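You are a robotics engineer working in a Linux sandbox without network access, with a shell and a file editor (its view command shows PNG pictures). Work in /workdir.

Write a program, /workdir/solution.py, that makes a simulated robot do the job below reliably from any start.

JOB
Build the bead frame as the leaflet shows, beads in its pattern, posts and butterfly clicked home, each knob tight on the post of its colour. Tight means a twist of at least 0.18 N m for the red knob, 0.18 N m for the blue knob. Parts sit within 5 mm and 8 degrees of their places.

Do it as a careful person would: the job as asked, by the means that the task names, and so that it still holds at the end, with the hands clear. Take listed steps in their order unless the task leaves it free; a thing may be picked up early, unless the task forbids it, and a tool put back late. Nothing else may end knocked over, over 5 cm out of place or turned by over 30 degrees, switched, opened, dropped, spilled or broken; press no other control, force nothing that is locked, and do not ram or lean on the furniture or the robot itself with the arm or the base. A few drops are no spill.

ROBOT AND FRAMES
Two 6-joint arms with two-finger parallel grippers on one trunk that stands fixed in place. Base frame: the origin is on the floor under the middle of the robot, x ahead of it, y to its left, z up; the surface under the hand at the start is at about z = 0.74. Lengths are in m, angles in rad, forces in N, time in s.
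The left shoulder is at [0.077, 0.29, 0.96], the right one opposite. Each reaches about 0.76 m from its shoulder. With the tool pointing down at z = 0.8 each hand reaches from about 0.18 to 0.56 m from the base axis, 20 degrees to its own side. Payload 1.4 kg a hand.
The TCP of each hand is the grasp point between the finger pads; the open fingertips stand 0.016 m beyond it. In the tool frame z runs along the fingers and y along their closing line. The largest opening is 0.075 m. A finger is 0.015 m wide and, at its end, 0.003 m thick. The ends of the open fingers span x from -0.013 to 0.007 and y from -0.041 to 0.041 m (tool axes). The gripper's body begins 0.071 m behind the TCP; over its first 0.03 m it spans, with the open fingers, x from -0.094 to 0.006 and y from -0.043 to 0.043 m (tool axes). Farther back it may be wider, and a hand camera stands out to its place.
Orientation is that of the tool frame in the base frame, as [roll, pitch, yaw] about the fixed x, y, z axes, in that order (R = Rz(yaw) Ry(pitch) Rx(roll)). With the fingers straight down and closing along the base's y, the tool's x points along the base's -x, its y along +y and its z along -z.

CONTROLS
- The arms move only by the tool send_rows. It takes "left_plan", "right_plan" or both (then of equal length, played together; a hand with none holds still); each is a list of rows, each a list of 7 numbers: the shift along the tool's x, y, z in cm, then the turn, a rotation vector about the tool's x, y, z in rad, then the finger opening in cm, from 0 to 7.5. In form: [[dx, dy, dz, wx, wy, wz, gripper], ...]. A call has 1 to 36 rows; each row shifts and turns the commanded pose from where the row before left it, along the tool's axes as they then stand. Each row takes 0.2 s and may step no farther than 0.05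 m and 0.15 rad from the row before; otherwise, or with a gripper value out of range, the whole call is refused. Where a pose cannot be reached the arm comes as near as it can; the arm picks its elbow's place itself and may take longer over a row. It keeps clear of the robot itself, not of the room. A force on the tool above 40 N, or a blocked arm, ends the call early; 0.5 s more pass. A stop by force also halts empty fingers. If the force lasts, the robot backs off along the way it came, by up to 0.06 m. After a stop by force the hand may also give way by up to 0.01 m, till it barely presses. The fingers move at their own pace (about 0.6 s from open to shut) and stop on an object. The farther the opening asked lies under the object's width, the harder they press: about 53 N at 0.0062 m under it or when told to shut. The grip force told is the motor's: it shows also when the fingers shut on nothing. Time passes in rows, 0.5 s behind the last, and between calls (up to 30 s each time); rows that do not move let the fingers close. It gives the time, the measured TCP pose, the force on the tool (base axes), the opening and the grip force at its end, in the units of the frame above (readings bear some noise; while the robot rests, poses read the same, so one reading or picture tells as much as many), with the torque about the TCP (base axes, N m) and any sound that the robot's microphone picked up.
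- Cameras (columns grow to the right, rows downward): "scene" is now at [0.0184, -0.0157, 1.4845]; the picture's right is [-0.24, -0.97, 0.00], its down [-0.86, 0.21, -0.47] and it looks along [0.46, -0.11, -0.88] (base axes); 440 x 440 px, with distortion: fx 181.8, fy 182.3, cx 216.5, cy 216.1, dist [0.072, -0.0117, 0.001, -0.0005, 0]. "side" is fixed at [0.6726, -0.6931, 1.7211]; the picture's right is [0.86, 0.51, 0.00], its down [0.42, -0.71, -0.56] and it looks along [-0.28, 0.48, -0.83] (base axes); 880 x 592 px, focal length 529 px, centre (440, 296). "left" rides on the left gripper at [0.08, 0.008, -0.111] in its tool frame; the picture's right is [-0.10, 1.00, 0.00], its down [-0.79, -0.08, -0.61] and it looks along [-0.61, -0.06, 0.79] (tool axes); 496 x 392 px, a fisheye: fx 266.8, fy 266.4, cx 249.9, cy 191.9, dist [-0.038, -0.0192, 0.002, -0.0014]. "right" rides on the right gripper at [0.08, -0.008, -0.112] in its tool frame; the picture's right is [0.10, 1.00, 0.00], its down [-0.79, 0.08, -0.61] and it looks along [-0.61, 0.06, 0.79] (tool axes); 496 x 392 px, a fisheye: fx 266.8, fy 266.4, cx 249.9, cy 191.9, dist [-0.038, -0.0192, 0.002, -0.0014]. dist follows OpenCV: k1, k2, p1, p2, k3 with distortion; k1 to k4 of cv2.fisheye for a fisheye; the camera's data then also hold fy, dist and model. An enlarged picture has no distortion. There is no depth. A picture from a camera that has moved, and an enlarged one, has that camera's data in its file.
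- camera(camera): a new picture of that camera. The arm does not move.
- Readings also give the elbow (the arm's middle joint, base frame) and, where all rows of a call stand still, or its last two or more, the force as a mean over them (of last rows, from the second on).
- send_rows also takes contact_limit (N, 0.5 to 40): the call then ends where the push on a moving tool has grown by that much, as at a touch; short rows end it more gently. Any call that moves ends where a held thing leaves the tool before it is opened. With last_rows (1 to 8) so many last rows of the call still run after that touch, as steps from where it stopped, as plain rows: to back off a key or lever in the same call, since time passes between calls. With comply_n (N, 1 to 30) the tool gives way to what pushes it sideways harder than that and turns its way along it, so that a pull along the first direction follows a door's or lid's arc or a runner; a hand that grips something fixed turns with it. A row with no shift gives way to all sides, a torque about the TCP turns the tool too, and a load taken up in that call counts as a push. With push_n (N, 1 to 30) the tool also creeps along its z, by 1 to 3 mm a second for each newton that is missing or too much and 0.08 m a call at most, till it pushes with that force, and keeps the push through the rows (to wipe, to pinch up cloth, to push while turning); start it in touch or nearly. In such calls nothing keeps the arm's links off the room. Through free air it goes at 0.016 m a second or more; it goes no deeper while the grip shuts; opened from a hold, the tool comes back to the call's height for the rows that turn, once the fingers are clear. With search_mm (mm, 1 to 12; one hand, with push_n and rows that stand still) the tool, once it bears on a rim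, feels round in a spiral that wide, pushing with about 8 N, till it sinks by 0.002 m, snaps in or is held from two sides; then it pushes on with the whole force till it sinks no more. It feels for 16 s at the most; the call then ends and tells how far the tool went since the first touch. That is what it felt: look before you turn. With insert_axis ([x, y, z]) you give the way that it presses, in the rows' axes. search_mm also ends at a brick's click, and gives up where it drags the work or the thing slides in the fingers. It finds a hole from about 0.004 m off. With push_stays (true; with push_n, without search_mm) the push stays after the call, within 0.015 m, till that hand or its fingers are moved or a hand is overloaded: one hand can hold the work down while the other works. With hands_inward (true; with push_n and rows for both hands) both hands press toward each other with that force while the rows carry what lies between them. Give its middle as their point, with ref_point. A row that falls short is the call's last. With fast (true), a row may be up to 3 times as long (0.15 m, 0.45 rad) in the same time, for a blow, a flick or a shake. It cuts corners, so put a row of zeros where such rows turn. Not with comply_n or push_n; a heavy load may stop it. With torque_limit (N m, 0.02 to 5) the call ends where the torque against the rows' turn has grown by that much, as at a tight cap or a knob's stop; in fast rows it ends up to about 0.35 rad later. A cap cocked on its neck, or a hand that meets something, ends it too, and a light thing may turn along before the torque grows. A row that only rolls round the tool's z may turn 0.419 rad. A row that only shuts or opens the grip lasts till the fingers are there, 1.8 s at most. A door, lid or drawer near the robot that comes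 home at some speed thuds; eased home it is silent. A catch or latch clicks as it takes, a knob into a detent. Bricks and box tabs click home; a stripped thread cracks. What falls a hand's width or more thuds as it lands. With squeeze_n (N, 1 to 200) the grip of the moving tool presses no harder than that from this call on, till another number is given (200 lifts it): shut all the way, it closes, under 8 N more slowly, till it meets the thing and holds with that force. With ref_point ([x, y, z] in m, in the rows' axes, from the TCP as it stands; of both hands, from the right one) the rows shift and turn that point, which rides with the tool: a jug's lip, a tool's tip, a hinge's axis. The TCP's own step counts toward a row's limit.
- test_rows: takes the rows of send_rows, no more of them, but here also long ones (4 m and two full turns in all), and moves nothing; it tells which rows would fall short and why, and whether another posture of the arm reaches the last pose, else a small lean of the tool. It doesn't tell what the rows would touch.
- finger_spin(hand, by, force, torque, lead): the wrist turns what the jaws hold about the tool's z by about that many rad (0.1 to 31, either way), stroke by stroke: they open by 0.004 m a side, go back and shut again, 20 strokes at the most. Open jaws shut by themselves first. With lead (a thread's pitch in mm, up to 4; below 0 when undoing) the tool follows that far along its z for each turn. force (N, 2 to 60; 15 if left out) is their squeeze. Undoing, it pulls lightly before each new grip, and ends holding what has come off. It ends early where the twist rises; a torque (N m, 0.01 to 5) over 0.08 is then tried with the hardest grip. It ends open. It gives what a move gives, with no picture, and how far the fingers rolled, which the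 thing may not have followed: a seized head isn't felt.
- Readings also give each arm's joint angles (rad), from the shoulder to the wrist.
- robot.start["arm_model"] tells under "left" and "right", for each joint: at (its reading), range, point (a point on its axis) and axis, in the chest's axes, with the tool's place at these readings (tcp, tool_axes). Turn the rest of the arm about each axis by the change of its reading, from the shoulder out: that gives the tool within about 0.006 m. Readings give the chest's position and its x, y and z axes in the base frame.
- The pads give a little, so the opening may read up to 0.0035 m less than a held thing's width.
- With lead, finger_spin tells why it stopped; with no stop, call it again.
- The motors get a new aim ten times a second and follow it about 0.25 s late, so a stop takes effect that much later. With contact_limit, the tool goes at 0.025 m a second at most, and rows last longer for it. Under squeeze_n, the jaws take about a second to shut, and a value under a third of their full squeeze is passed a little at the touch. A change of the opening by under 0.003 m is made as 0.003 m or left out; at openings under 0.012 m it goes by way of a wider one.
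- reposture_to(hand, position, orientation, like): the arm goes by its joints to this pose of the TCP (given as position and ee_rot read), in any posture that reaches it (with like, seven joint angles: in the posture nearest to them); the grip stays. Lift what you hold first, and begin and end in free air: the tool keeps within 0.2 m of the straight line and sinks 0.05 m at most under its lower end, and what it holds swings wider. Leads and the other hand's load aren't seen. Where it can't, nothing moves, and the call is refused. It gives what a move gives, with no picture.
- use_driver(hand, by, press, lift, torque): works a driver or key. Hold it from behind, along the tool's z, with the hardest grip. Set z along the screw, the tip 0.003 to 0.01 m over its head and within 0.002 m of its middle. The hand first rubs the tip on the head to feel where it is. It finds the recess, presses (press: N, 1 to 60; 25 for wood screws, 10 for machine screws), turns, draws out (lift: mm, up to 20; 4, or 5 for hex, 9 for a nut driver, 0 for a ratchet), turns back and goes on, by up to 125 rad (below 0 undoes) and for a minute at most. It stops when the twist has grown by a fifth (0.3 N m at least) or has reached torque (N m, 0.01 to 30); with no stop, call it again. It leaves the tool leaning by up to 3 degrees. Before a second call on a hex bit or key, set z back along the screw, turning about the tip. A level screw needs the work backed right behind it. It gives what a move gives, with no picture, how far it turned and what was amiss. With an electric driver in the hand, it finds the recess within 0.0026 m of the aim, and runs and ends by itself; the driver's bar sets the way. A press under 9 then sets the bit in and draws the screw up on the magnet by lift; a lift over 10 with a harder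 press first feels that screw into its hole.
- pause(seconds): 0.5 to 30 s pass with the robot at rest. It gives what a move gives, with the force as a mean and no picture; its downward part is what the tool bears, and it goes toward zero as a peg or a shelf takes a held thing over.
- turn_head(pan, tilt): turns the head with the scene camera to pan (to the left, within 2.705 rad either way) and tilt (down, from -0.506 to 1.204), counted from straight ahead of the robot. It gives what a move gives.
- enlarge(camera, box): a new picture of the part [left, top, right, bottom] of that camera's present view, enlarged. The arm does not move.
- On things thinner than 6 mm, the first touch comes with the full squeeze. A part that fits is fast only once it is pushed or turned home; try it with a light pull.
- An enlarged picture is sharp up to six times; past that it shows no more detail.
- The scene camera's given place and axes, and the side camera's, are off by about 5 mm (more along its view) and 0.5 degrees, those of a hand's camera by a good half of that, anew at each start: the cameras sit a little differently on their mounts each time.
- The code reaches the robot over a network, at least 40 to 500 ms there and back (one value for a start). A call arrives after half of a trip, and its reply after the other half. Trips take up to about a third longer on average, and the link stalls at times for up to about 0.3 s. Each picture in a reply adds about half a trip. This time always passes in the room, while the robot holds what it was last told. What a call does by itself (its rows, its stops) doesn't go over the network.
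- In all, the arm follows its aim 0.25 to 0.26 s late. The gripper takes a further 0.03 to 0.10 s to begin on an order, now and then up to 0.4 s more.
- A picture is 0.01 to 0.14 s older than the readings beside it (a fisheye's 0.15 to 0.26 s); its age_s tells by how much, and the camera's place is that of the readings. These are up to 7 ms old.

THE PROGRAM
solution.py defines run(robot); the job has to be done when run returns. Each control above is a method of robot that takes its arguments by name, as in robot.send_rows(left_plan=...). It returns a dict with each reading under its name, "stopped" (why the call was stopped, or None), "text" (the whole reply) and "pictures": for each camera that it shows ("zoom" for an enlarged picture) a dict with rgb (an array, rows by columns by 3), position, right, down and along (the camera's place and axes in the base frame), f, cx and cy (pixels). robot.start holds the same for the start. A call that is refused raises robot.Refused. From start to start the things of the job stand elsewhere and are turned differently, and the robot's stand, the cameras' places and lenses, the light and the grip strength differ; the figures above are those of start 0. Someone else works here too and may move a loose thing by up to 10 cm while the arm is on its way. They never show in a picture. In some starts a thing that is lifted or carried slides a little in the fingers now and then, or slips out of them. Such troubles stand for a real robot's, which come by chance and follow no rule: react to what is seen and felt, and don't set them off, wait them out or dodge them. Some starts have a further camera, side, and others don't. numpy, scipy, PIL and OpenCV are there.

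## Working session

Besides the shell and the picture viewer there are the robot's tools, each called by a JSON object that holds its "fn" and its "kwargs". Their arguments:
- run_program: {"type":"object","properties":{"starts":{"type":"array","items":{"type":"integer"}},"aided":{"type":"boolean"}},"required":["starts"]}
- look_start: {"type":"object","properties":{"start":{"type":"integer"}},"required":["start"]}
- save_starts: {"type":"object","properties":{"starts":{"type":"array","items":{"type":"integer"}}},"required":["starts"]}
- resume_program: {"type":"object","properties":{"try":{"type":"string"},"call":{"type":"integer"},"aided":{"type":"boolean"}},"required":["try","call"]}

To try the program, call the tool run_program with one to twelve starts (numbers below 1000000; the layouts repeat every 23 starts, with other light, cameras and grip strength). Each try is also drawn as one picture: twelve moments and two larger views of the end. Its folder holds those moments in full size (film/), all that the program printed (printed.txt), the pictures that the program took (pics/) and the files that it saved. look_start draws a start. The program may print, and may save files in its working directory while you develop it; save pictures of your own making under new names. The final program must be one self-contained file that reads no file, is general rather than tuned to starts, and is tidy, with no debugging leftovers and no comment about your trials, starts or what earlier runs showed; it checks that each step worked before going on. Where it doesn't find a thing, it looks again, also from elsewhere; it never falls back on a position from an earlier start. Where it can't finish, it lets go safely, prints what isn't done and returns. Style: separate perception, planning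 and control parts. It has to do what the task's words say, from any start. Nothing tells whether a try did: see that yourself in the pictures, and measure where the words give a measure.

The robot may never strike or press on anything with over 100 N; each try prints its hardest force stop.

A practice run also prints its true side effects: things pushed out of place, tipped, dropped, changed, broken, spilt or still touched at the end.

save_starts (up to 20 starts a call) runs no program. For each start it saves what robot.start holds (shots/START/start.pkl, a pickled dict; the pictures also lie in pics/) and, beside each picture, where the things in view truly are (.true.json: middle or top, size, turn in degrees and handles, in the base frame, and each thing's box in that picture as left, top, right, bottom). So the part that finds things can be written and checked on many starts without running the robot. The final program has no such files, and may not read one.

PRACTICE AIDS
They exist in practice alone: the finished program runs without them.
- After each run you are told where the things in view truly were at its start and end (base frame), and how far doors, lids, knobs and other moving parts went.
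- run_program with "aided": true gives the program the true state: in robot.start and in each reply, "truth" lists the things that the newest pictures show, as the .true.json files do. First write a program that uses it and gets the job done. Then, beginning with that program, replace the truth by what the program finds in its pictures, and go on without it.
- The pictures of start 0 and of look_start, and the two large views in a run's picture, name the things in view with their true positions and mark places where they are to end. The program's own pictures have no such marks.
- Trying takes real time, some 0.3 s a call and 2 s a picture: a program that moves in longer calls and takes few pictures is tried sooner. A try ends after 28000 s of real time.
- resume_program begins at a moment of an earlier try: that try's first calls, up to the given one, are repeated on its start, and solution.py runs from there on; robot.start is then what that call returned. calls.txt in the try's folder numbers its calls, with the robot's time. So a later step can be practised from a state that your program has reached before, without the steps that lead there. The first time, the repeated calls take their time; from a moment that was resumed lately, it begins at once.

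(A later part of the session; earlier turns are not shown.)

View /tmp/m1.png

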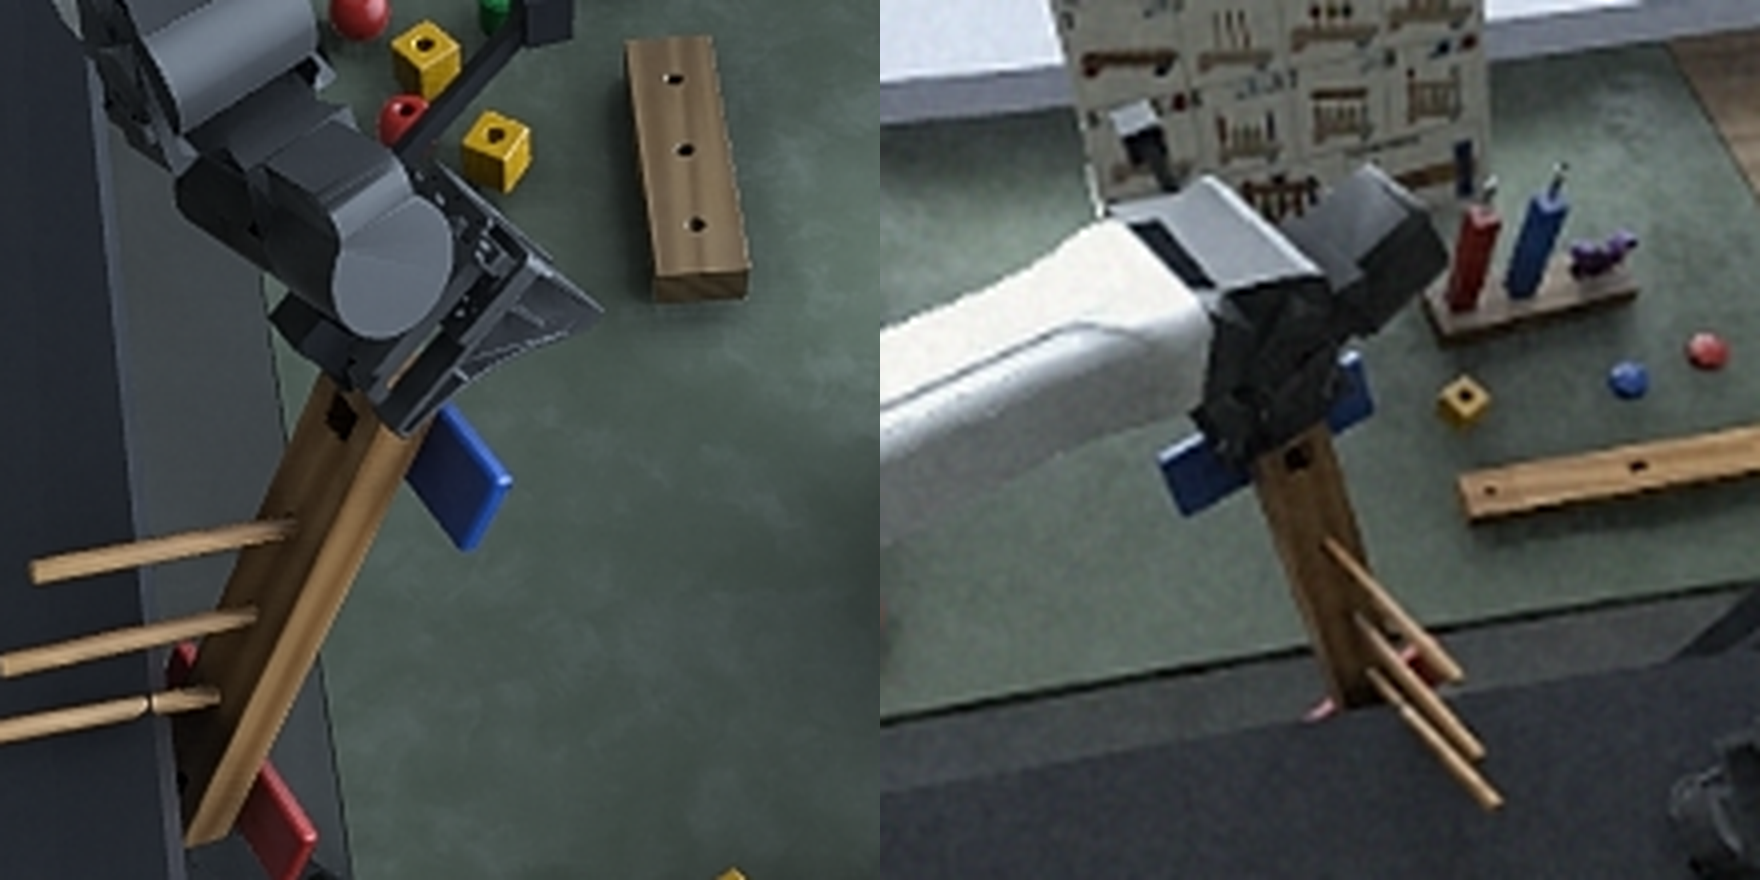

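```bash
cd /workdir; cat src/f_planning.py
```

```text
# ======================================================================================
# Planning: clearances, paths, grasps, and where to put things.
# ======================================================================================

ROOMY, TIGHT = 0.013, 0.0015             # clearance in free moves, and the least next to a part
SPARE = 0.009                            # between an open finger and the part it is about to take
ALOFT = np.array([[0.0, 1.3, 1.3, 1.57], [0.3, 1.0, 0.9, 1.57]])         # middle joints that carry the hand over the frame
JOINT_LEVERS = np.array([0.45, 0.45, 0.35, 0.22, 0.16, 0.12])
FINGER_SKIN = np.vstack([skin(gripper_solids(0)[2:3], 0.006), skin(gripper_solids(0)[3:4], 0.010)])
HAND_SKIN = {hand: np.vstack([skin(PALM, 0.013), skin(camera_solids(hand), 0.008)]) for hand in SIDES}
RANDOM = np.random.default_rng(0)
TRUNK = {hand: trunk_bodies(hand) for hand in SIDES}


def strain(model, tools):
    """A cost for tool poses that bring joints near the ends of their ranges; infinite beyond them."""
    margin = model.slack(model.solve(tools))
    return np.where(margin > 0.05, 3 * np.clip(1 - margin / 0.3, 0, 1) ** 2, np.inf)


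def raised(poses, height):
    return shift(z=height) @ poses


class Room:
    """What one arm has to keep clear of, with its fingers so far open and perhaps a load (thing, pose in the tool)."""

    def __init__(self, model, things, opening, load=None, margin=ROOMY):
        self.model, self.margin, self.far = model, margin, margin + 0.012
        finger = FINGER_SKIN + Y * opening / 2
        self.hand = np.vstack([finger, finger * (1, -1, 1), HAND_SKIN[model.hand]])
        self.points = np.vstack([self.hand, apply(load[1], load[0].shape.skin)]) if load else self.hand
        self.bodies = bodies_of(things) + TRUNK[model.hand]
        boxes = np.array([apply(pose, solid.bounds) for pose, solid in self.bodies])
        self.low, self.high = boxes.min(1) - self.far, boxes.max(1) + self.far

    def clearance(self, joints):
        """The distance to the nearest obstacle for each posture."""
        tools, (_, elbow, end, wrist, motor) = forward(self.model.hand, joints)
        links = [elbow + (end - elbow) * t for t in (0.3, 0.5, 0.7, 0.85, 1)] + [(end + wrist) / 2, wrist, motor]
        tools, links = self.model.root @ tools, apply(self.model.root, np.stack(links, 1))
        least, inner = np.full(len(joints), self.far), (tools[:, 0, 3] < 0.37) & (tools[:, 2, 3] < 0.92)
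        if inner.any():
            read = forward(self.model.hand, self.model.rough_reading(joints[inner]))[0]
            least[inner] = np.minimum(self.far, 0.004 + 3 * BUMPER.distance(apply(read, self.hand[::3])).min(1))
        for points, radius in ((apply(tools, self.points), 0.0), (links, 0.053)):
            low, high = points.min(1) - radius, points.max(1) + radius
            least = np.minimum(least, low[:, 2] - TABLE)
            close = ((low[None] < self.high[:, None]) & (high[None] > self.low[:, None])).all(-1)
            for i in np.flatnonzero(close.any(1)):
                (pose, solid), rows = self.bodies[i], np.flatnonzero(close[i])
                some = points[rows]
                row, column = np.nonzero(((some > self.low[i] - radius) & (some < self.high[i] + radius)).all(-1))
                np.minimum.at(least, rows[row], solid.distance(apply(inverse(pose), some[row, column])) - radius)
        return least

    def clearance_at(self, tools, slack=0.03):
        """The same for tool poses; negative where one is out of reach."""
        joints = self.model.solve(np.reshape(tools, (-1, 4, 4)))
        return np.where(self.model.slack(joints) > slack, self.clearance(joints), -1)

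    def way_out(self, tool, least=0.03, roomy=ROOMY):
        """The end of a straight move from a tight place into the open, or None."""
        back, inward = -tool[:3, 2], tool[:3, 0]
        steps = np.r_[0, 0.006, np.arange(0.012, 0.14 if roomy == ROOMY else 0.2, 0.012)]
        slack = min(0.03, self.model.slack(self.model.solve(tool)) - 0.02)
        for way in (back, Z, unit(back + Z), unit(back + inward), inward):
            tools = np.array([frame(way * step) @ tool for step in steps])
            clear = self.clearance_at(tools[:7], slack)
            if not (clear[-1] > roomy and least <= steps[6]) and clear[1:].min() > min(0, clear[0] - 0.001):
                clear = np.r_[clear, self.clearance_at(tools[7:], slack)]
            passable = np.cumprod(clear >= min(clear[0] - 0.0005, 0.003)) > 0
            free = np.flatnonzero(passable & (clear > roomy) & (steps[:len(clear)] >= least))
            if len(free):
                return tools[free[0]]
        return None

    def exits(self, start, goal):
        """Postures that are likely to lead out of tight places, or over everything."""
        tools = self.model.tool(np.array([start, goal]))
        steps = (0.03, 0.06, 0.1, 0.17, 0.25)
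        beside = [frame(way * step) @ tool for tool in tools for step in steps
                  for aside in (tool[:3, 0], -tool[:3, 0], -tool[:3, 2]) for way in (aside, unit(Z + aside))]
        above = [raised(tool, step) for tool in tools for step in steps]
        aloft = [np.r_[joints[0], pitches, joints[5]] for joints in np.linspace(start, goal, 4) for pitches in ALOFT]
        return np.vstack([self.model.solve(np.array(beside + above)), aloft])

    def path(self, start, goal):
        """Postures that lead from start to goal through the open, or None.

        It tries the shortest route through scattered postures; where that is blocked, ways near by get a toll.
        """
        ends = self.clearance(np.array([start, goal])) - 0.001

        def spare(joints):
            allowed = np.full(len(joints), self.margin)
            for end, clear in zip((start, goal), ends):
                away = np.linalg.norm((joints - end) * JOINT_LEVERS, axis=1)
                allowed = np.minimum(allowed, clear + 0.03 * away + 0.12 * np.maximum(away - 0.08, 0))
            return self.clearance(joints) - allowed

        def blockage(a, b):
            joints = np.linspace(a, b, int(np.linalg.norm((a - b) * JOINT_LEVERS) / 0.010) + 3)
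            for some in (joints[2::5], joints):
                if (room := spare(some)).min() < 0:
                    return some[np.argmin(room)]
            return None

        def toll(place):
            away = np.linalg.norm((nodes - place) * JOINT_LEVERS, axis=1)
            return 0.04 * (away[:, None] + away - lengths < 0.015)

        verdicts = {(0, 1): blockage(start, goal)}
        nodes, more = np.array([start, goal]), self.exits(start, goal)
        if verdicts[0, 1] is None:
            return nodes
        for scatter in (0.15, 0.25, 0.35, 0.5, 0.7):
            middles = start + (goal - start) * np.clip(RANDOM.uniform(-0.2, 1.2, (90, 1)), 0, 1)
            more = np.vstack([more, middles + RANDOM.normal(size=middles.shape) * scatter * (0.7, 1, 1, 1, 0.5, 1)])
            nodes, more = np.vstack([nodes, more[(self.model.slack(more) > 0.07) & (spare(more) > 0.001)]]), more[:0]
            lengths = np.linalg.norm((nodes[:, None] - nodes) * JOINT_LEVERS, axis=2)
            costs = lengths + 0.02 + sum(toll(place) for place in verdicts.values() if place is not None)
            for _ in range(70):
                for (i, j), place in verdicts.items():
                    costs[i, j] = costs[j, i] = lengths[i, j] if place is None else np.inf
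                before = dijkstra(costs, indices=0, return_predecessors=True)[1]
                if before[1] < 0:
                    break
                route = [1]
                while route[0] != 0:
                    route.insert(0, before[route[0]])
                for edge in (tuple(sorted(pair)) for pair in zip(route, route[1:])):
                    if edge not in verdicts:
                        verdicts[edge] = blockage(nodes[edge[0]], nodes[edge[1]])
                    if verdicts[edge] is not None:
                        costs += toll(verdicts[edge])
                        break
                else:
                    return nodes[route]
        return None


@functools.lru_cache
def grasps_of(kind):
    """All ways to hold a part: the tool's poses in its frame, the widths between the pads, and costs."""
    poses, widths, costs = [], [], []
    angles = np.arange(0, 360, 5) * DEG
    for (point, axis, width, cost), sign in itertools.product(SHAPES[kind].pinches, (1, -1)):
        down = -Z if abs(axis[2]) < 0.5 else X
        axes = np.c_[np.cross(sign * axis, down), sign * axis, down] @ spins(1, angles)
        for short, extra in ((0, 0), (0.005, 0.4), (0.009, 1.5), (0.0125, 3)):
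            poses += [frame(point - short * a[:, 2], a) for a in axes]
            widths += [width] * len(axes)
            costs += [cost + extra] * len(axes)
    poses, costs = np.array(poses), np.array(costs)
    if SHAPES[kind].tall:                                       # the camera should see past a tall part to its foot
        eyes = unit(apply(poses, CAMERA_PLACE[None])[:, 0])
        costs += 4 * np.clip(1 - np.hypot(eyes[:, 0], eyes[:, 1]) / 0.3, 0, 1)
    return poses, np.array(widths), costs


def slant_cost(tools, most=70 * DEG):
    slant = np.arccos(np.clip(-tools[..., 2, 2], -1, 1))
    return np.where(slant < most, slant ** 2, np.inf)


class Goal:
    """Where a part is to go: its equal end poses, and how far above them it comes in.

    slide: how far it may slide down by itself. slant: how far from straight down the hand may point.
    """

    def __init__(self, poses, rise, slide=0.0, slant=70 * DEG):
        self.poses, self.rise, self.slide, self.slant = np.array(poses), rise, slide, slant


class Transfer:
    """A plan to take a thing with one hand and bring it to one of a goal's poses."""

    def __init__(self, cost, hand, thing, grasp, width, end):
        self.cost, self.hand, self.thing, self.grasp, self.width, self.end = cost, hand, thing, grasp, width, end


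class Load:
    """A thing in a hand: its pose in the tool frame, and its width between the pads."""

    def __init__(self, thing, pose, width):
        self.thing, self.pose, self.width, self.failures = thing, pose, width, 0


def opening_for(width, spare=SPARE):
    return min(WIDEST, width + 2 * spare)


def in_stand(thing):
    return thing.kind in STAND_DEPTH and lean(thing.pose) < 0.5


def lift_height(thing):
    """How far a thing must rise to come free of the table, or of the stand it is in."""
    return STAND_DEPTH[thing.kind] + 0.016 if in_stand(thing) else 0.024


def wriggle(tool, thing):
    """Tool poses that draw a part slowly out of its stand, rocking it about its foot so that it does not wedge."""
    foot = frame(thing.centre - Z * (thing.shape.centre[2] - STAND_DEPTH[thing.kind] / 2))
    heights = np.arange(0.0013, STAND_DEPTH[thing.kind] + 0.005, 0.0013)
    return [nudged(foot, np.array([0, 0, height, 0.018 * np.sin(1.1 * i), 0.018 * np.cos(1.1 * i), 0])) @ inverse(foot) @ tool
            for i, height in enumerate(heights)]


def tightness(clearance):
    return 3 * max(0, 1 - clearance / 0.008) ** 2 if clearance > TIGHT else np.inf


class Planner:
    """Chooses hand and grasp for one thing among the others."""

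    def __init__(self, models, thing, others):
        self.models, self.thing, self.others = models, thing, others
        grasps, self.widths, costs = grasps_of(thing.kind)
        tools = thing.pose @ grasps
        tips = apply(tools, np.array([(x, 0, z) for x, z, _ in FINGER[:2]]))[..., 2].min(1)
        tips -= np.abs(tools[:, 2, 1]) * (self.widths / 2 + SPARE + 0.003)
        rises = np.maximum(0, TABLE + 0.0025 - tips)                             # that keep the fingertips off the table
        self.grasps, self.costs = grasps.copy(), costs + np.where(rises < 0.007, 500 * rises, np.inf)
        self.grasps[:, :3, 3] += np.outer(rises, thing.pose[2, :3])
        for failed in thing.failed_grasps:
            self.costs = self.costs + 2.0 * (np.einsum("nij,ij->n", self.grasps[:, :3, :3], failed[:3, :3]) > 2.85)
        self.taking, self.placing = {}, {}

    def taking_cost(self, hand, index):
        """The cost of the tightness around a grasp where the thing is now."""
        if (hand, index) not in self.taking:
            tool, width = self.thing.pose @ self.grasps[index], self.widths[index]
            room = Room(self.models[hand], self.others + [self.thing], opening_for(width))
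            cost = tightness(room.clearance_at(tool)[0] + (0.002 if width > 0.058 else 0))
            if cost < np.inf:
                lifted = between(tool, raised(tool, lift_height(self.thing)), 2)
                lifting = Room(self.models[hand], self.others, width).clearance_at(lifted).min()
                if lifting < TIGHT or room.way_out(tool) is None:
                    cost = np.inf
            self.taking[hand, index] = cost
        return self.taking[hand, index]

    def descent(self, hand, grasp, width, end, goal):
        """The cost of bringing the thing down to an end pose, and how far above it the hand has to let go."""
        tool = end @ grasp
        key = (hand, width, goal.rise) + tuple(np.round(tool[:3].ravel(), 4) + 0.0)
        if key not in self.placing:
            heights = np.linspace(goal.rise + 0.008, 0, int(goal.rise / 0.008) + 2)
            room = Room(self.models[hand], self.others, opening_for(width, 0.005))
            clear = room.clearance_at(np.array([raised(tool, h) for h in heights]))
            limits = np.where(heights <= goal.slide, 0.005, TIGHT) if goal.slide else TIGHT
            count = int(np.cumprod(clear > limits).sum())
            cost, above = np.inf, heights[max(count - 1, 0)]
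            if count and above <= goal.slide:
                placed = Thing(self.thing.kind, end)
                after = Room(self.models[hand], self.others + [placed], opening_for(width, 0.005))
                if after.way_out(raised(tool, above), 0.01) is not None:
                    cost = tightness(clear[:count].min()) + 25 * above
            self.placing[key] = cost, above
        return self.placing[key]

    def end_costs(self, hand, grasps, goal):
        """The costs of posture for each grasp (rows) at each of the goal's poses (columns)."""
        tools = goal.poses[None] @ grasps[:, None]
        costs = slant_cost(tools, goal.slant)
        some = np.isfinite(costs)
        costs[some] += np.maximum(*(strain(self.models[hand], raised(tools[some], h))
                                    for h in (goal.slide, goal.rise + 0.012)))
        return costs

    def transfer(self, goal, hands=SIDES, effort=250):
        """The best direct way to bring the thing to the goal, or None."""
        options = []
        tools = self.thing.pose @ self.grasps
        for hand in hands:
            costs = self.costs + slant_cost(tools)
            usable = np.flatnonzero(np.isfinite(costs))
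            costs[usable] += np.maximum(*(strain(self.models[hand], raised(tools[usable], h))
< truncated lines 282-415 >
...(poses[:, 0, 0]) + 30 * np.clip(posts.min(2).max(1) - 0.325, 0, 1)
    costs += 40 * np.clip(0.035 - edge, 0, 1) + 40 * np.clip(0.05 - room[:, fixed].min(1), 0, 1)
    for thing in others:
        taking = reaches(models, thing.centre)
        placing = posts.max(1) if "post" in thing.kind else rods
        if thing.kind not in ("stand", "leaflet") and "knob" not in thing.kind:
            effort = 5 * np.clip(taking - 0.55, 0, 1) + 5 * np.clip(placing - 0.42, 0, 1)
            costs += np.minimum(np.where((taking < 0.68) & (placing < 0.60), effort, np.inf).min(1),
                                1.5 + 3 * (thing.kind in STAND_DEPTH))
    costs[(edge < 0.012) | (in_way & fixed).any(1) | (posts.min(2).max(1) > KNOB_REACH) | (posts.min((1, 2)) < 0.22)] = np.inf
    return [(poses[i], [thing for thing, hit in zip(others, in_way[i]) if hit])
            for i in np.argsort(costs) if costs[i] < np.inf]


def hemmed_in(models, thing, others, built):
    """Whether the built parts will make it much harder to take the thing from where it lies."""
    if np.linalg.norm(thing.centre - built[0].centre) > 0.3:
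        return False
    now, later = (Planner(models, thing, others + more).transfer(Goal([thing.pose], 0.0)) for more in ([], built))
    return bool(now) and (not later or later.cost > now.cost + 3)


def setting_down(shape, pose, tipped):
    """The goal of leaving a part at this pose; tipped, a squat one may also be let go aslant, to fall flat by itself."""
    poses = pose @ shape.twins
    if tipped and shape.radius < 0.035:
        tips = [frame(shape.centre) @ turn(axis * angle * DEG) @ frame(-shape.centre)
                for axis in (X, Y) for angle in (-22, 22)]
        poses = np.vstack([poses] + [poses @ tip for tip in tips])
        poses[:, 2, 3] += TABLE - apply(poses, shape.corners)[..., 2].min(1)
    return Goal(poses, 0.02, 0.008 * (tipped or lean(pose) > 1))


def settled(shape, pose):
    """The pose in which a part comes to rest when it is let go on the table at this one."""
    ups = np.array([twin[:3, :3] @ rest[2, :3] for rest in shape.rests for twin in shape.twins])
    up = pose[:3, :3] @ ups[np.argmax(ups @ pose[2, :3])]
    axis = np.cross(up, Z)
    fall = turn(axis / np.sinc(np.arccos(min(up[2], 1)) / np.pi))
    pose = frame(apply(pose, shape.centre)) @ fall @ frame(axes=pose[:3, :3]) @ frame(-shape.centre)
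    return raised(pose, TABLE - apply(pose, shape.corners)[:, 2].min())


def stopover(models, thing, others, table, goal, keep_clear=()):
    """A transfer to a free place on the table from which the thing can go on to the goal, or at least nearer to that."""
    shape, planner = thing.shape, Planner(models, thing, others)
    floor = Floor(others + list(keep_clear), table)
    places = np.array([(x, y) for x in np.arange(0.22, 0.62, 0.02) for y in np.arange(-0.8, 0.6, 0.02)])
    tall = np.array([apply(other.pose, other.shape.corners)[:, 2].max() > TABLE + 0.06 or other in keep_clear
                     for other in floor.things])
    target = reaches(models, goal.poses[0, :3, 3])
    beyond = 100 * (target - KNOB_REACH) if goal.slant < 0.1 else 10 * (target - 0.47)
    onward = (8 * np.abs(reaches(models, places) - 0.34) + np.maximum(beyond, 0)).min(1)
    giving = (8 * np.clip(reaches(models, places) - 0.42, 0, 1) + 100 * (reaches(models, places) > 0.66) + 20 * np.clip(
        reaches(models, thing.centre) - max(0.6, reaches(models, thing.centre).min()), 0, 1)).min(1)
    fallback, righted = None, False
    rests = [rest for rest in shape.rests if lean(rest) < lean(thing.pose) + 0.5 or len(shape.rests) == 1]
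    for rest in sorted(rests, key=lean):
        round_ = lean(rest) < 0.1 and shape.order > 4
        yaws = np.arange(0, 360 / shape.order if lean(rest) < 0.1 else 360, 30) * DEG
        options = []
        for yaw in yaws[:1] if round_ else yaws:
            poses = np.array([shift(*place) for place in places]) @ flat(0, 0, yaw) @ rest
            room, edge = floor.room(shape, poses)
            costs = onward + giving + np.linalg.norm(places - thing.centre[:2], axis=1)
            costs += 60 * np.clip(np.where(tall, 0.075, 0.04) - room, 0, 1).max(1) + 50 * np.clip(0.06 - edge, 0, 1)
            costs[(room < np.where(tall, 0.03, 0.02)).any(1) | (edge < 0.015)] = np.inf
            for _ in range(8):
                options.append((costs.min(), poses[np.argmin(costs)]))
                costs[np.linalg.norm(places - places[np.argmin(costs)], axis=1) < 0.05] = np.inf
        for cost, pose in sorted(options, key=lambda option: option[0])[:16]:
            tipped = abs(abs(rest[2, 2]) - abs(thing.pose[2, 2])) > 0.5
            if plan := cost < 50 and planner.transfer(setting_down(shape, pose, tipped), effort=80):
                then = Planner(models, Thing(thing.kind, settled(shape, plan.end)), others + list(keep_clear))
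                upright = setting_down(shape, flat(*then.thing.centre[:2], 0), True)
                to_right = not righted and shape.radius < 0.05 and lean(rest) > 1
                if then.transfer(goal, effort=80) or to_right and then.transfer(upright, effort=80):
                    return plan
                fallback, righted = fallback or plan, righted or lean(rest) < 0.1
    return fallback or None


def resting_place(models, hand, load, others, table):
    """A free place on the table where the hand can put what it holds, at worst just as it is held; or None."""
    shape, floor, options = load.thing.shape, Floor(others, table), []
    as_held = frame(axes=load.thing.pose[:3, :3]) @ frame(-shape.centre)
    as_held = raised(as_held, -apply(as_held, shape.corners)[:, 2].min())
    places = np.array([(x, y) for x in np.arange(0.22, 0.62, 0.02) for y in np.arange(-0.8, 0.6, 0.02)])
    places = places[np.abs(models[hand].reach(places) - 0.38) < 0.15]
    for rest, yaw in itertools.product(shape.rests + [as_held], np.arange(0, 360, 30) * DEG):
        poses = np.array([shift(*place) for place in places]) @ flat(0, 0, yaw) @ rest
        room, edge = floor.room(shape, poses)
        costs = 5 * np.abs(models[hand].reach(places) - 0.36) + 60 * np.clip(0.07 - np.minimum(room.min(1), edge), 0, 1)
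        costs += (20 if rest is as_held else 3 * lean(rest)) + RANDOM.uniform(0, 0.2, len(costs))
        options += [(costs[i], poses[i]) for i in np.argsort(costs)[:12:4] if min(room[i].min(), edge[i]) > 0.015]
    planner = Planner(models, load.thing, others)
    for _, pose in sorted(options, key=lambda option: option[0]):
        end = planner.best_end(hand, inverse(load.pose), load.width, Goal(pose @ shape.twins, 0.03, 0.022))
        if end is not None:
            return end
    return None


def finger_strokes(thing, length, azimuth, hooks):
    """Costs and tool poses with which shut fingers draw the thing nearer by its far rim.

    Rolled on its side, the hand can lie flatter and so reach farther than it can for a grasp.
    The hook is how far the fingertips get below the rim; short of the rim, they press on the top.
    """
    corners = apply(thing.pose, thing.shape.solids[0].corners if thing.shape.bar else thing.shape.corners) - thing.centre
    outward = flat(0, 0, azimuth)[:3, 0]
    steps = np.linspace(0, length + 0.005, 7)
    for hook, slant, roll in itertools.product(hooks, np.arange(44, 70, 3) * DEG,
                                               np.array([90, -90, 105, -105, 75, -75]) * DEG):
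        slope = 83 * DEG - slant
        rim = corners[np.argmax(corners @ (outward * np.sin(slope) + Z * np.cos(slope)))]
        start = thing.centre + outward * (rim @ outward + hook / np.tan(slope)) + Z * (rim[2] + 0.003 - max(hook, 0.005))
        tools = np.tile(np.eye(4), (len(steps), 1, 1))
        tools[:, :3, :3] = spins(2, azimuth) @ spins(1, 1.5 * steps - slant) @ DOWN @ spins(2, roll)
        tools[:, :3, 3] = start - np.outer(steps, outward)
        yield slant ** 2 - 200 * hook + 3 * abs(np.cos(roll)), tools @ shift(z=-FINGERTIP)


def stick_strokes(thing, length, azimuth, load):
    """Costs and tool poses with which the foot of a tall load, leaning outward, draws the thing nearer."""
    far = (apply(inverse(flat(*thing.centre[:2], azimuth)) @ thing.pose, thing.shape.corners)).max(0)
    axis = load.pose[:3, 2] * np.sign(load.pose[2, 2])
    for tilt in np.arange(0, 41, 5) * DEG:
        tool = frame(axes=spins(1, -np.arctan2(axis[0], axis[2]) - tilt) @ DOWN)
        points = apply(tool @ load.pose, np.vstack([load.thing.shape.skin, load.thing.shape.corners]))
        points, tool = points + Z * (lift := 0.006 - points[:, 2].min()), raised(tool, lift)
        foot = points[points[:, 2] < far[2] + 0.004]
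        tool = shift(far[0] + 0.008 - foot[:, 0].min(), -(foot[:, 1].min() + foot[:, 1].max()) / 2) @ tool
        yield 3 * abs(tilt - 0.3), np.array([flat(*thing.centre[:2], azimuth) @ shift(-step) @ tool
                                             for step in np.linspace(0, length + 0.008, 7)])


def rake(model, thing, others, load=None, hooks=(0.009, 0.006, 0.003, 0.0, -0.002, -0.004), slack=0.2):
    """The tool's poses as a hand, empty or with a tall load, comes down and rakes a thing, and the thing's way.

    A far thing is drawn nearer; a long bar that lies against the robot is pushed away from it.
    From the first and the last of the poses the hand's camera sees the thing.
    """
    floor, options, above = Floor(others, None), [], 0.055 if load else 0.03
    room = Room(model, others, load.width, (load.thing, load.pose)) if load else Room(model, others, 0.0)
    for length, swerve in itertools.product((0.08, 0.06, 0.04), np.array([0, 12, -12, 24, -24]) * DEG):
        azimuth = np.arctan2(*(thing.centre - shoulder(model.hand))[1::-1]) + swerve
        if thing.shape.bar and thing.centre[0] < 0.3:
            azimuth = heading(thing.pose) + np.pi / 2 * np.sign(thing.pose[1, 0])
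        way = -length * flat(0, 0, azimuth)[:3, 0]
        passed = np.array([frame(way * share) @ thing.pose for share in (0.5, 0.75, 1)])
        if floor.distances_to(thing.shape, passed).min() > 0.010:
            strokes = stick_strokes(thing, length, azimuth, load) if load else finger_strokes(thing, length, azimuth, hooks)
            options += [(cost - 25 * length + abs(swerve), tools, way) for cost, tools in strokes]
    for _, tools, way in sorted(options, key=lambda option: option[0]):
        if model.slack(model.solve(tools)).min() > (slack if load else 0.06) and all(
                room.clearance_at(some).min() > 0.005 for some in (tools[::6], tools[1:6], raised(tools[::6], above))):
            tools = [raised(tools[0], above * share) for share in (1, 0.7, 0.4, 0.2)] + [*tools, raised(tools[-1], above)]
            if not load:
                return np.array(tools), way
            for aside in (frame(side * unit(np.cross(way, Z))) for side in (0.06, -0.06)):
                if all(room.clearance_at(between(tool, aside @ tool, 4)).min() > 0.005 for tool in (tools[0], tools[-1])):
                    return np.array([aside @ tools[0], *tools, aside @ tools[-1]]), way
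    return None


def beyond_fingers(model, thing, others):
    """Whether a small thing lies so far off that even fingertips cannot hook it, once the rods and posts are gone."""
    low = [other for other in others if not other.shape.tall or other.kind == "leaflet"]
    return thing.shape.radius < 0.05 and model.reach(thing.centre) > 0.67 and not rake(model, thing, low, hooks=(0.005,))


def errand(models, hand, stick, thing, others, goal):
    """A transfer of a tall part to its goal by a grasp that lets it rake the far thing nearer on the way; or None."""
    for slant in np.array([20, 30, 40, 50]) * DEG:
        planner = Planner(models, stick, others + [thing])
        tools = stick.pose @ planner.grasps
        planner.costs[(tools[:, 2, 0] > -np.sin(slant - 0.02)) | (tools[:, 2, 3] < TABLE + 0.11)] = np.inf
        plan = planner.transfer(goal, [hand])
        if plan and rake(models[hand], thing, others, Load(stick, inverse(plan.grasp), plan.width), slack=0.22):
            return plan
    return None


def lookouts(room, points, things, count, farthest=0.45):
    """Varied postures in the open from which the hand's camera sees most of the points."""
    target = points.mean(0)
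    joints = RANDOM.uniform((-1.2, -0.2, 0.8, 0.2, 1.2, -1.5), (1.2, 1.3, 2.2, 1.4, 1.95, 1.5), (6000, 6))
    tools = room.model.tool(joints)
    cameras = tools @ room.model.mount
    rays = target - cameras[:, :3, 3]
    distances = np.linalg.norm(rays, axis=1)
    good = ((unit(rays) * cameras[:, :3, 2]).sum(1) > np.cos(32 * DEG)) & (unit(rays)[:, 2] < -0.5) & (distances > 0.16)
    good &= (tools[:, 2, 2] < -0.6) & (tools[:, 0, 3] > 0.2)
    good = np.flatnonzero(good & (distances < max(farthest, np.min(distances[good], initial=9) + 0.1)))[:250]
    good = good[room.clearance(joints[good]) > room.margin + 0.005] if len(good) else good
    hand, shares = gripper_solids(WIDEST), []
    for i in good:
        seen = unit(apply(inverse(cameras[i]), points))[:, 2] > np.cos(42 * DEG)
        shares.append((seen & ~hidden(cameras[i, :3, 3], points, [(tools[i], s) for s in hand] + bodies_of(things))).mean())
    chosen, shares = [], np.array(shares)
    while len(chosen) < count and shares.max(initial=0) > 0.3:
        gaps = [np.linalg.norm((joints[good] - other) * (1, 1, 1, 1, 1, 0.5), axis=1) for other in chosen]
        apart = np.min(gaps, 0) if chosen else 0
        best = np.argmax((2 * np.minimum(shares, 0.8) - 2 * distances[good] + np.minimum(apart, 1.0)) - 9 * (shares <= 0.3))
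        chosen.append(joints[good[best]])
        shares[best] = 0
    return chosen


def showing_pose(room, tool, load, things, base, head):
    """A pose near the tool's in which the cameras see the load against a background of another colour."""
    options, model = [], room.model
    for along, across in itertools.product((0, 0.05, -0.05)[:1 + 2 * ("post" in load.thing.kind)],
                                           (0, 0.04, -0.04, 0.065, -0.065)):
        pose = frame(base[:3, :2] @ (along, across)) @ tool
        if room.clearance_at(between(tool, pose, 6)).min() > 0.008:
            views = [blank_view(pose @ model.mount, [(pose, solid) for solid in gripper_solids(load.width)])]
            views += [blank_view(head, arm_bodies(model, model.solve(pose), load.width))] * int(load.thing.shape.tall)
            bodies, merit = Thing(load.thing.kind, pose @ load.pose).bodies(), 0
            foot = min(apply(place, solid.corners)[:, 2].min() for place, solid in bodies)
            foot += TENON * ("post" in load.thing.kind)
            for view in views:
                heights = outline(view, bodies, bodies_of(things) + view.blinds)[0][:, 2]
                merit += np.sqrt(len(heights) + 5 * (heights < foot + 0.02).sum())
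            options.append((merit * (1 - np.hypot(along, across)), pose))
    return max(options, key=lambda option: option[0], default=(0, tool))[1]
```

```bash
cd /workdir; cat src/b_parts.py
```

```text
# ======================================================================================
# The parts. Each has its origin at the middle of its foot, z up, x along its length.
# ======================================================================================

ROD_PLACES = (-0.064, 0.0, 0.064)       # along the base, from its red end
POST_PLACES = {"red": -0.135, "blue": 0.135}
BASE_TOP, BEAD_HEIGHT, ROD_LENGTH, ROD_DEPTH = 0.044, 0.035, 0.162, 0.023
TENON, POST_TOP, STUD_TOP, RAIL_HEIGHT, KNOB_HEIGHT, PEG = 0.022, 0.149, 0.189, 0.028, 0.021, 0.010
STAND_TOP = 0.030
STAND_DEPTH = {"rod": 0.024, "red post": TENON, "blue post": TENON, "butterfly": PEG}
BEAD_COLOURS = {"ball": "red", "cube": "yellow", "drum": "green"}


class Shape:
    """What is known about one kind of part.

    holes: (centre, outward axis, radius) of the dark openings; a radius below zero marks a place that has none.
    pinches: (point, closing axis, width, cost) of the ways to hold it.
    order: how many equal places it has in a full turn about z; two_ended: alike upside down.
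    rests: the turns under which it lies still on the table.
    marks: flat dark openings whose outlines show in close-ups.
    ends: solids whose colours alone tell its pose from the same turned by reversal.
    """

    def __init__(self, solids, holes=(), pinches=(), order=1, two_ended=False, rests=((0, 0, 0),),
                 marks=(), ends=(), reversal=None):
        self.solids, self.holes, self.pinches, self.order = solids, holes, pinches, order
        self.ends, self.reversal = ends, reversal
        self.details = solids + list(marks)
        self.corners = np.vstack([solid.corners for solid in solids])
        self.centre = (self.corners.min(0) + self.corners.max(0)) / 2
        self.radius = np.linalg.norm(self.corners - self.centre, axis=1).max()
        self.tall, self.bar = self.centre[2] > 0.05, self.corners[:, 0].max() > 0.15
        self.skin = skin(solids, 0.008) if pinches else None
        flips = [np.eye(4)] + [shift(z=2 * self.centre[2]) @ turn(X * np.pi)] * two_ended
        self.twins = np.array([flip @ turn(Z * 2 * np.pi * i / order) for flip in flips for i in range(order)])
        self.rests = []
        for vector in rests:
            pose = turn(np.array(vector) * DEG) @ frame(-self.centre)
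            self.rests.append(shift(z=-apply(pose, self.corners)[:, 2].min()) @ pose)


def across(count, height, width, cost=0.0):
    """Pinches through the z axis, evenly spread over a half turn."""
    return [(Z * height, np.array([np.cos(a), np.sin(a), 0]), width, cost) for a in np.arange(count) * np.pi / count]


def along_bar(places, height, width):
    return [(np.array([x, 0, height]), Y, width, 12 * abs(x)) for x in places]


def bead_shape(solid, width, order):
    bore = [(Z * BEAD_HEIGHT, Z, 0.0065), (Z * 0, -Z, 0.0065)]
    pinches = across(min(order // 2, 12), BEAD_HEIGHT / 2, width) + across(min(order // 2, 12), 0.025, width, 1.0)
    pinches += [(np.array([0, 0, BEAD_HEIGHT / 2]), Z, BEAD_HEIGHT, 3.0)]
    return Shape([solid], bore, pinches, order, True, [(0, 0, 0), (0, 90, 0)])


def post_shape(colour):
    """Its glossy top mirrors the room, so it counts as having no colour."""
    solids = [block(Z * (TENON + POST_TOP - 0.010) / 2, (0.026, 0.026, POST_TOP - 0.010 - TENON), colour, 0.003),
              block(Z * (POST_TOP - 0.007), (0.026, 0.026, 0.014)),
              block(Z * TENON / 2, (0.018, 0.018, TENON)),
              turned([(0.004, POST_TOP), (0.004, STUD_TOP)], sides=12)]
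    pinches = across(2, 0.136, 0.026) + across(2, 0.120, 0.026, 0.3) + across(2, 0.095, 0.026, 0.6)
    return Shape(solids, (), pinches, 4, rests=[(0, 0, 0), (0, 90, 0)], ends=[Solid(solids[2].corners, "wood")],
                 reversal=shift(z=TENON + POST_TOP) @ turn(X * np.pi))


def knob_shape(colour):
    heights = (0.0076, KNOB_HEIGHT)
    angles = np.linspace(-13, 13, 5) * DEG
    lobe = (0.0166 + 0.0011 * np.cos(8 * angles)) * np.exp(1j * angles)
    lobes = [Solid([(p.real, p.imag, z) for p in np.r_[lobe, -lobe] * 1j ** (i / 2) for z in heights], colour)
             for i in range(4)]
    solids = [turned([(0.0158, z) for z in heights], colour)] + lobes + [turned([(0.011, 0), (0.011, 0.0076)], colour)]
    return Shape(solids, [(Z * 0, -Z, 0.004)], across(12, 0.015, 0.034), 8, rests=[(0, 0, 0), (180, 0, 0), (0, 90, 0)])


def butterfly_shape():
    def wing(middle, long, short, slope, side):
        angles = np.arange(20) * np.pi / 10
        rim = middle + (long * np.cos(angles) + 1j * short * np.sin(angles)) * np.exp(1j * slope * DEG)
        return Solid([(side * p.real, y, PEG + p.imag) for p in rim for y in (-0.0057, 0.0057)], "purple")

    ovals = [(0.0193 + 0.0368j, 0.0148, 0.0104, 43), (0.0136 + 0.0144j, 0.0131, 0.0112, -52)]
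    solids = [wing(*oval, side) for oval in ovals for side in (-1, 1)]
    solids += [block(Z * (PEG + 0.0195), (0.010, 0.015, 0.039), None, 0.003), block(Z * PEG / 2, (0.014, 0.008, PEG))]
    pinches = [(Z * (PEG + 0.028), Y, 0.015, 0.0), (Z * (PEG + 0.040), X, 0.064, 1.0)]
    return Shape(solids, (), pinches, 2, rests=[(0, 0, 0), (90, 0, 0)])


def make_shapes():
    ball = [(np.sqrt(0.0215 ** 2 - z * z), z + BEAD_HEIGHT / 2) for z in 0.0215 * np.sin(np.linspace(-0.951, 0.951, 13))]
    drum = [(0.018, 0), (0.021, 0.003), (0.021, 0.032), (0.018, BEAD_HEIGHT)]
    rod = [(0.004, 0), (0.005, 0.001), (0.005, ROD_LENGTH - 0.001), (0.004, ROD_LENGTH)]
    feet = [block((x, 0, 0.006), (0.048, 0.15, 0.012), colour, 0.0035) for colour, x in POST_PLACES.items()]
    rail_holes = [(np.array([x, 0, RAIL_HEIGHT]), Z, -0.005 if abs(x) == 0.064 else 0.004)
                  for x in (-0.135, *ROD_PLACES, 0.135)]
    rail_holes += [(X * x, -Z, 0.005) for x in (-0.135, *ROD_PLACES, 0.135)]
    rail_marks = [turned([(0.0045, RAIL_HEIGHT)], "dark", X * x, 20) for x in POST_PLACES.values()]
    rail_marks += [block(Z * RAIL_HEIGHT, (0.0145, 0.0085, 0), "dark")]
    shapes = {
        "base": Shape([block(Z * 0.028, (0.34, 0.05, 0.032), "wood", 0.002)] + feet,
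                      pinches=along_bar((0, -0.03, 0.03, -0.06, 0.06), 0.033, 0.05), ends=feet, reversal=turn(Z * np.pi)),
        "stand": Shape([block(Z * STAND_TOP / 2, (0.21, 0.06, STAND_TOP), "wood")],
                       pinches=along_bar((0, -0.03, 0.03), 0.021, 0.06), order=2),
        "rail": Shape([block(Z * RAIL_HEIGHT / 2, (0.316, 0.04, RAIL_HEIGHT), "wood")], rail_holes,
                      along_bar((0, -0.03, 0.03, -0.06, 0.06), 0.019, 0.04), 2,
                      rests=[(0, 0, 0), (90, 0, 0), (180, 0, 0)], marks=rail_marks),
        "rod": Shape([turned(rod, "wood", sides=24)], (),
                     [pinch for z, cost in ((0.112, 0), (0.081, 0.3), (0.05, 0)) for pinch in across(12, z, 0.010, cost)],
                     24, True, [(0, 90, 0)]),
        "ball": bead_shape(turned(ball, "red"), 0.043, 24),
        "drum": bead_shape(turned(drum, "green"), 0.042, 24),
        "cube": bead_shape(block(Z * BEAD_HEIGHT / 2, (BEAD_HEIGHT,) * 3, "yellow", 0.003), BEAD_HEIGHT, 4),
        "butterfly": butterfly_shape(),
    }
    for colour in POST_PLACES:
        shapes[colour + " post"] = post_shape(colour)
        shapes[colour + " knob"] = knob_shape(colour)
    return shapes


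SHAPES = make_shapes()
KIT = {"base": 1, "rail": 1, "stand": 2, "red post": 1, "blue post": 1, "butterfly": 1, "rod": 3,
       "cube": 3, "drum": 3, "ball": 3, "red knob": 1, "blue knob": 1}

SHEET = (0.420, 0.297)                   # the leaflet leans back on a prop; x points into it
SHEET_POSE = shift(z=0.005) @ turn(Y * 30 * DEG)
SHAPES["leaflet"] = Shape([Solid([(x, y * SHEET[0] / 2, z) for x, z in ((0, 0), (0, 0.005), (0.149, 0.263), (0.19, 0))
                                  for y in (-1, 1)])])


class Thing:
    """A part on the table, in a hand, or built in (then seat is its pose on the base).

    It is not sure while only a look from afar has told on which side it lies, and faint where the head cannot make it out.
    """

    def __init__(self, kind, pose):
        self.kind, self.shape, self.pose, self.seat = kind, SHAPES[kind], pose, None
        self.merit, self.sure, self.faint, self.failed_grasps = 1.0, True, False, []

    @property
    def centre(self):
        return apply(self.pose, self.shape.centre)

    def bodies(self):
        return [(self.pose, solid) for solid in self.shape.solids]


def bodies_of(things):
    return [body for thing in things for body in thing.bodies()]
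```

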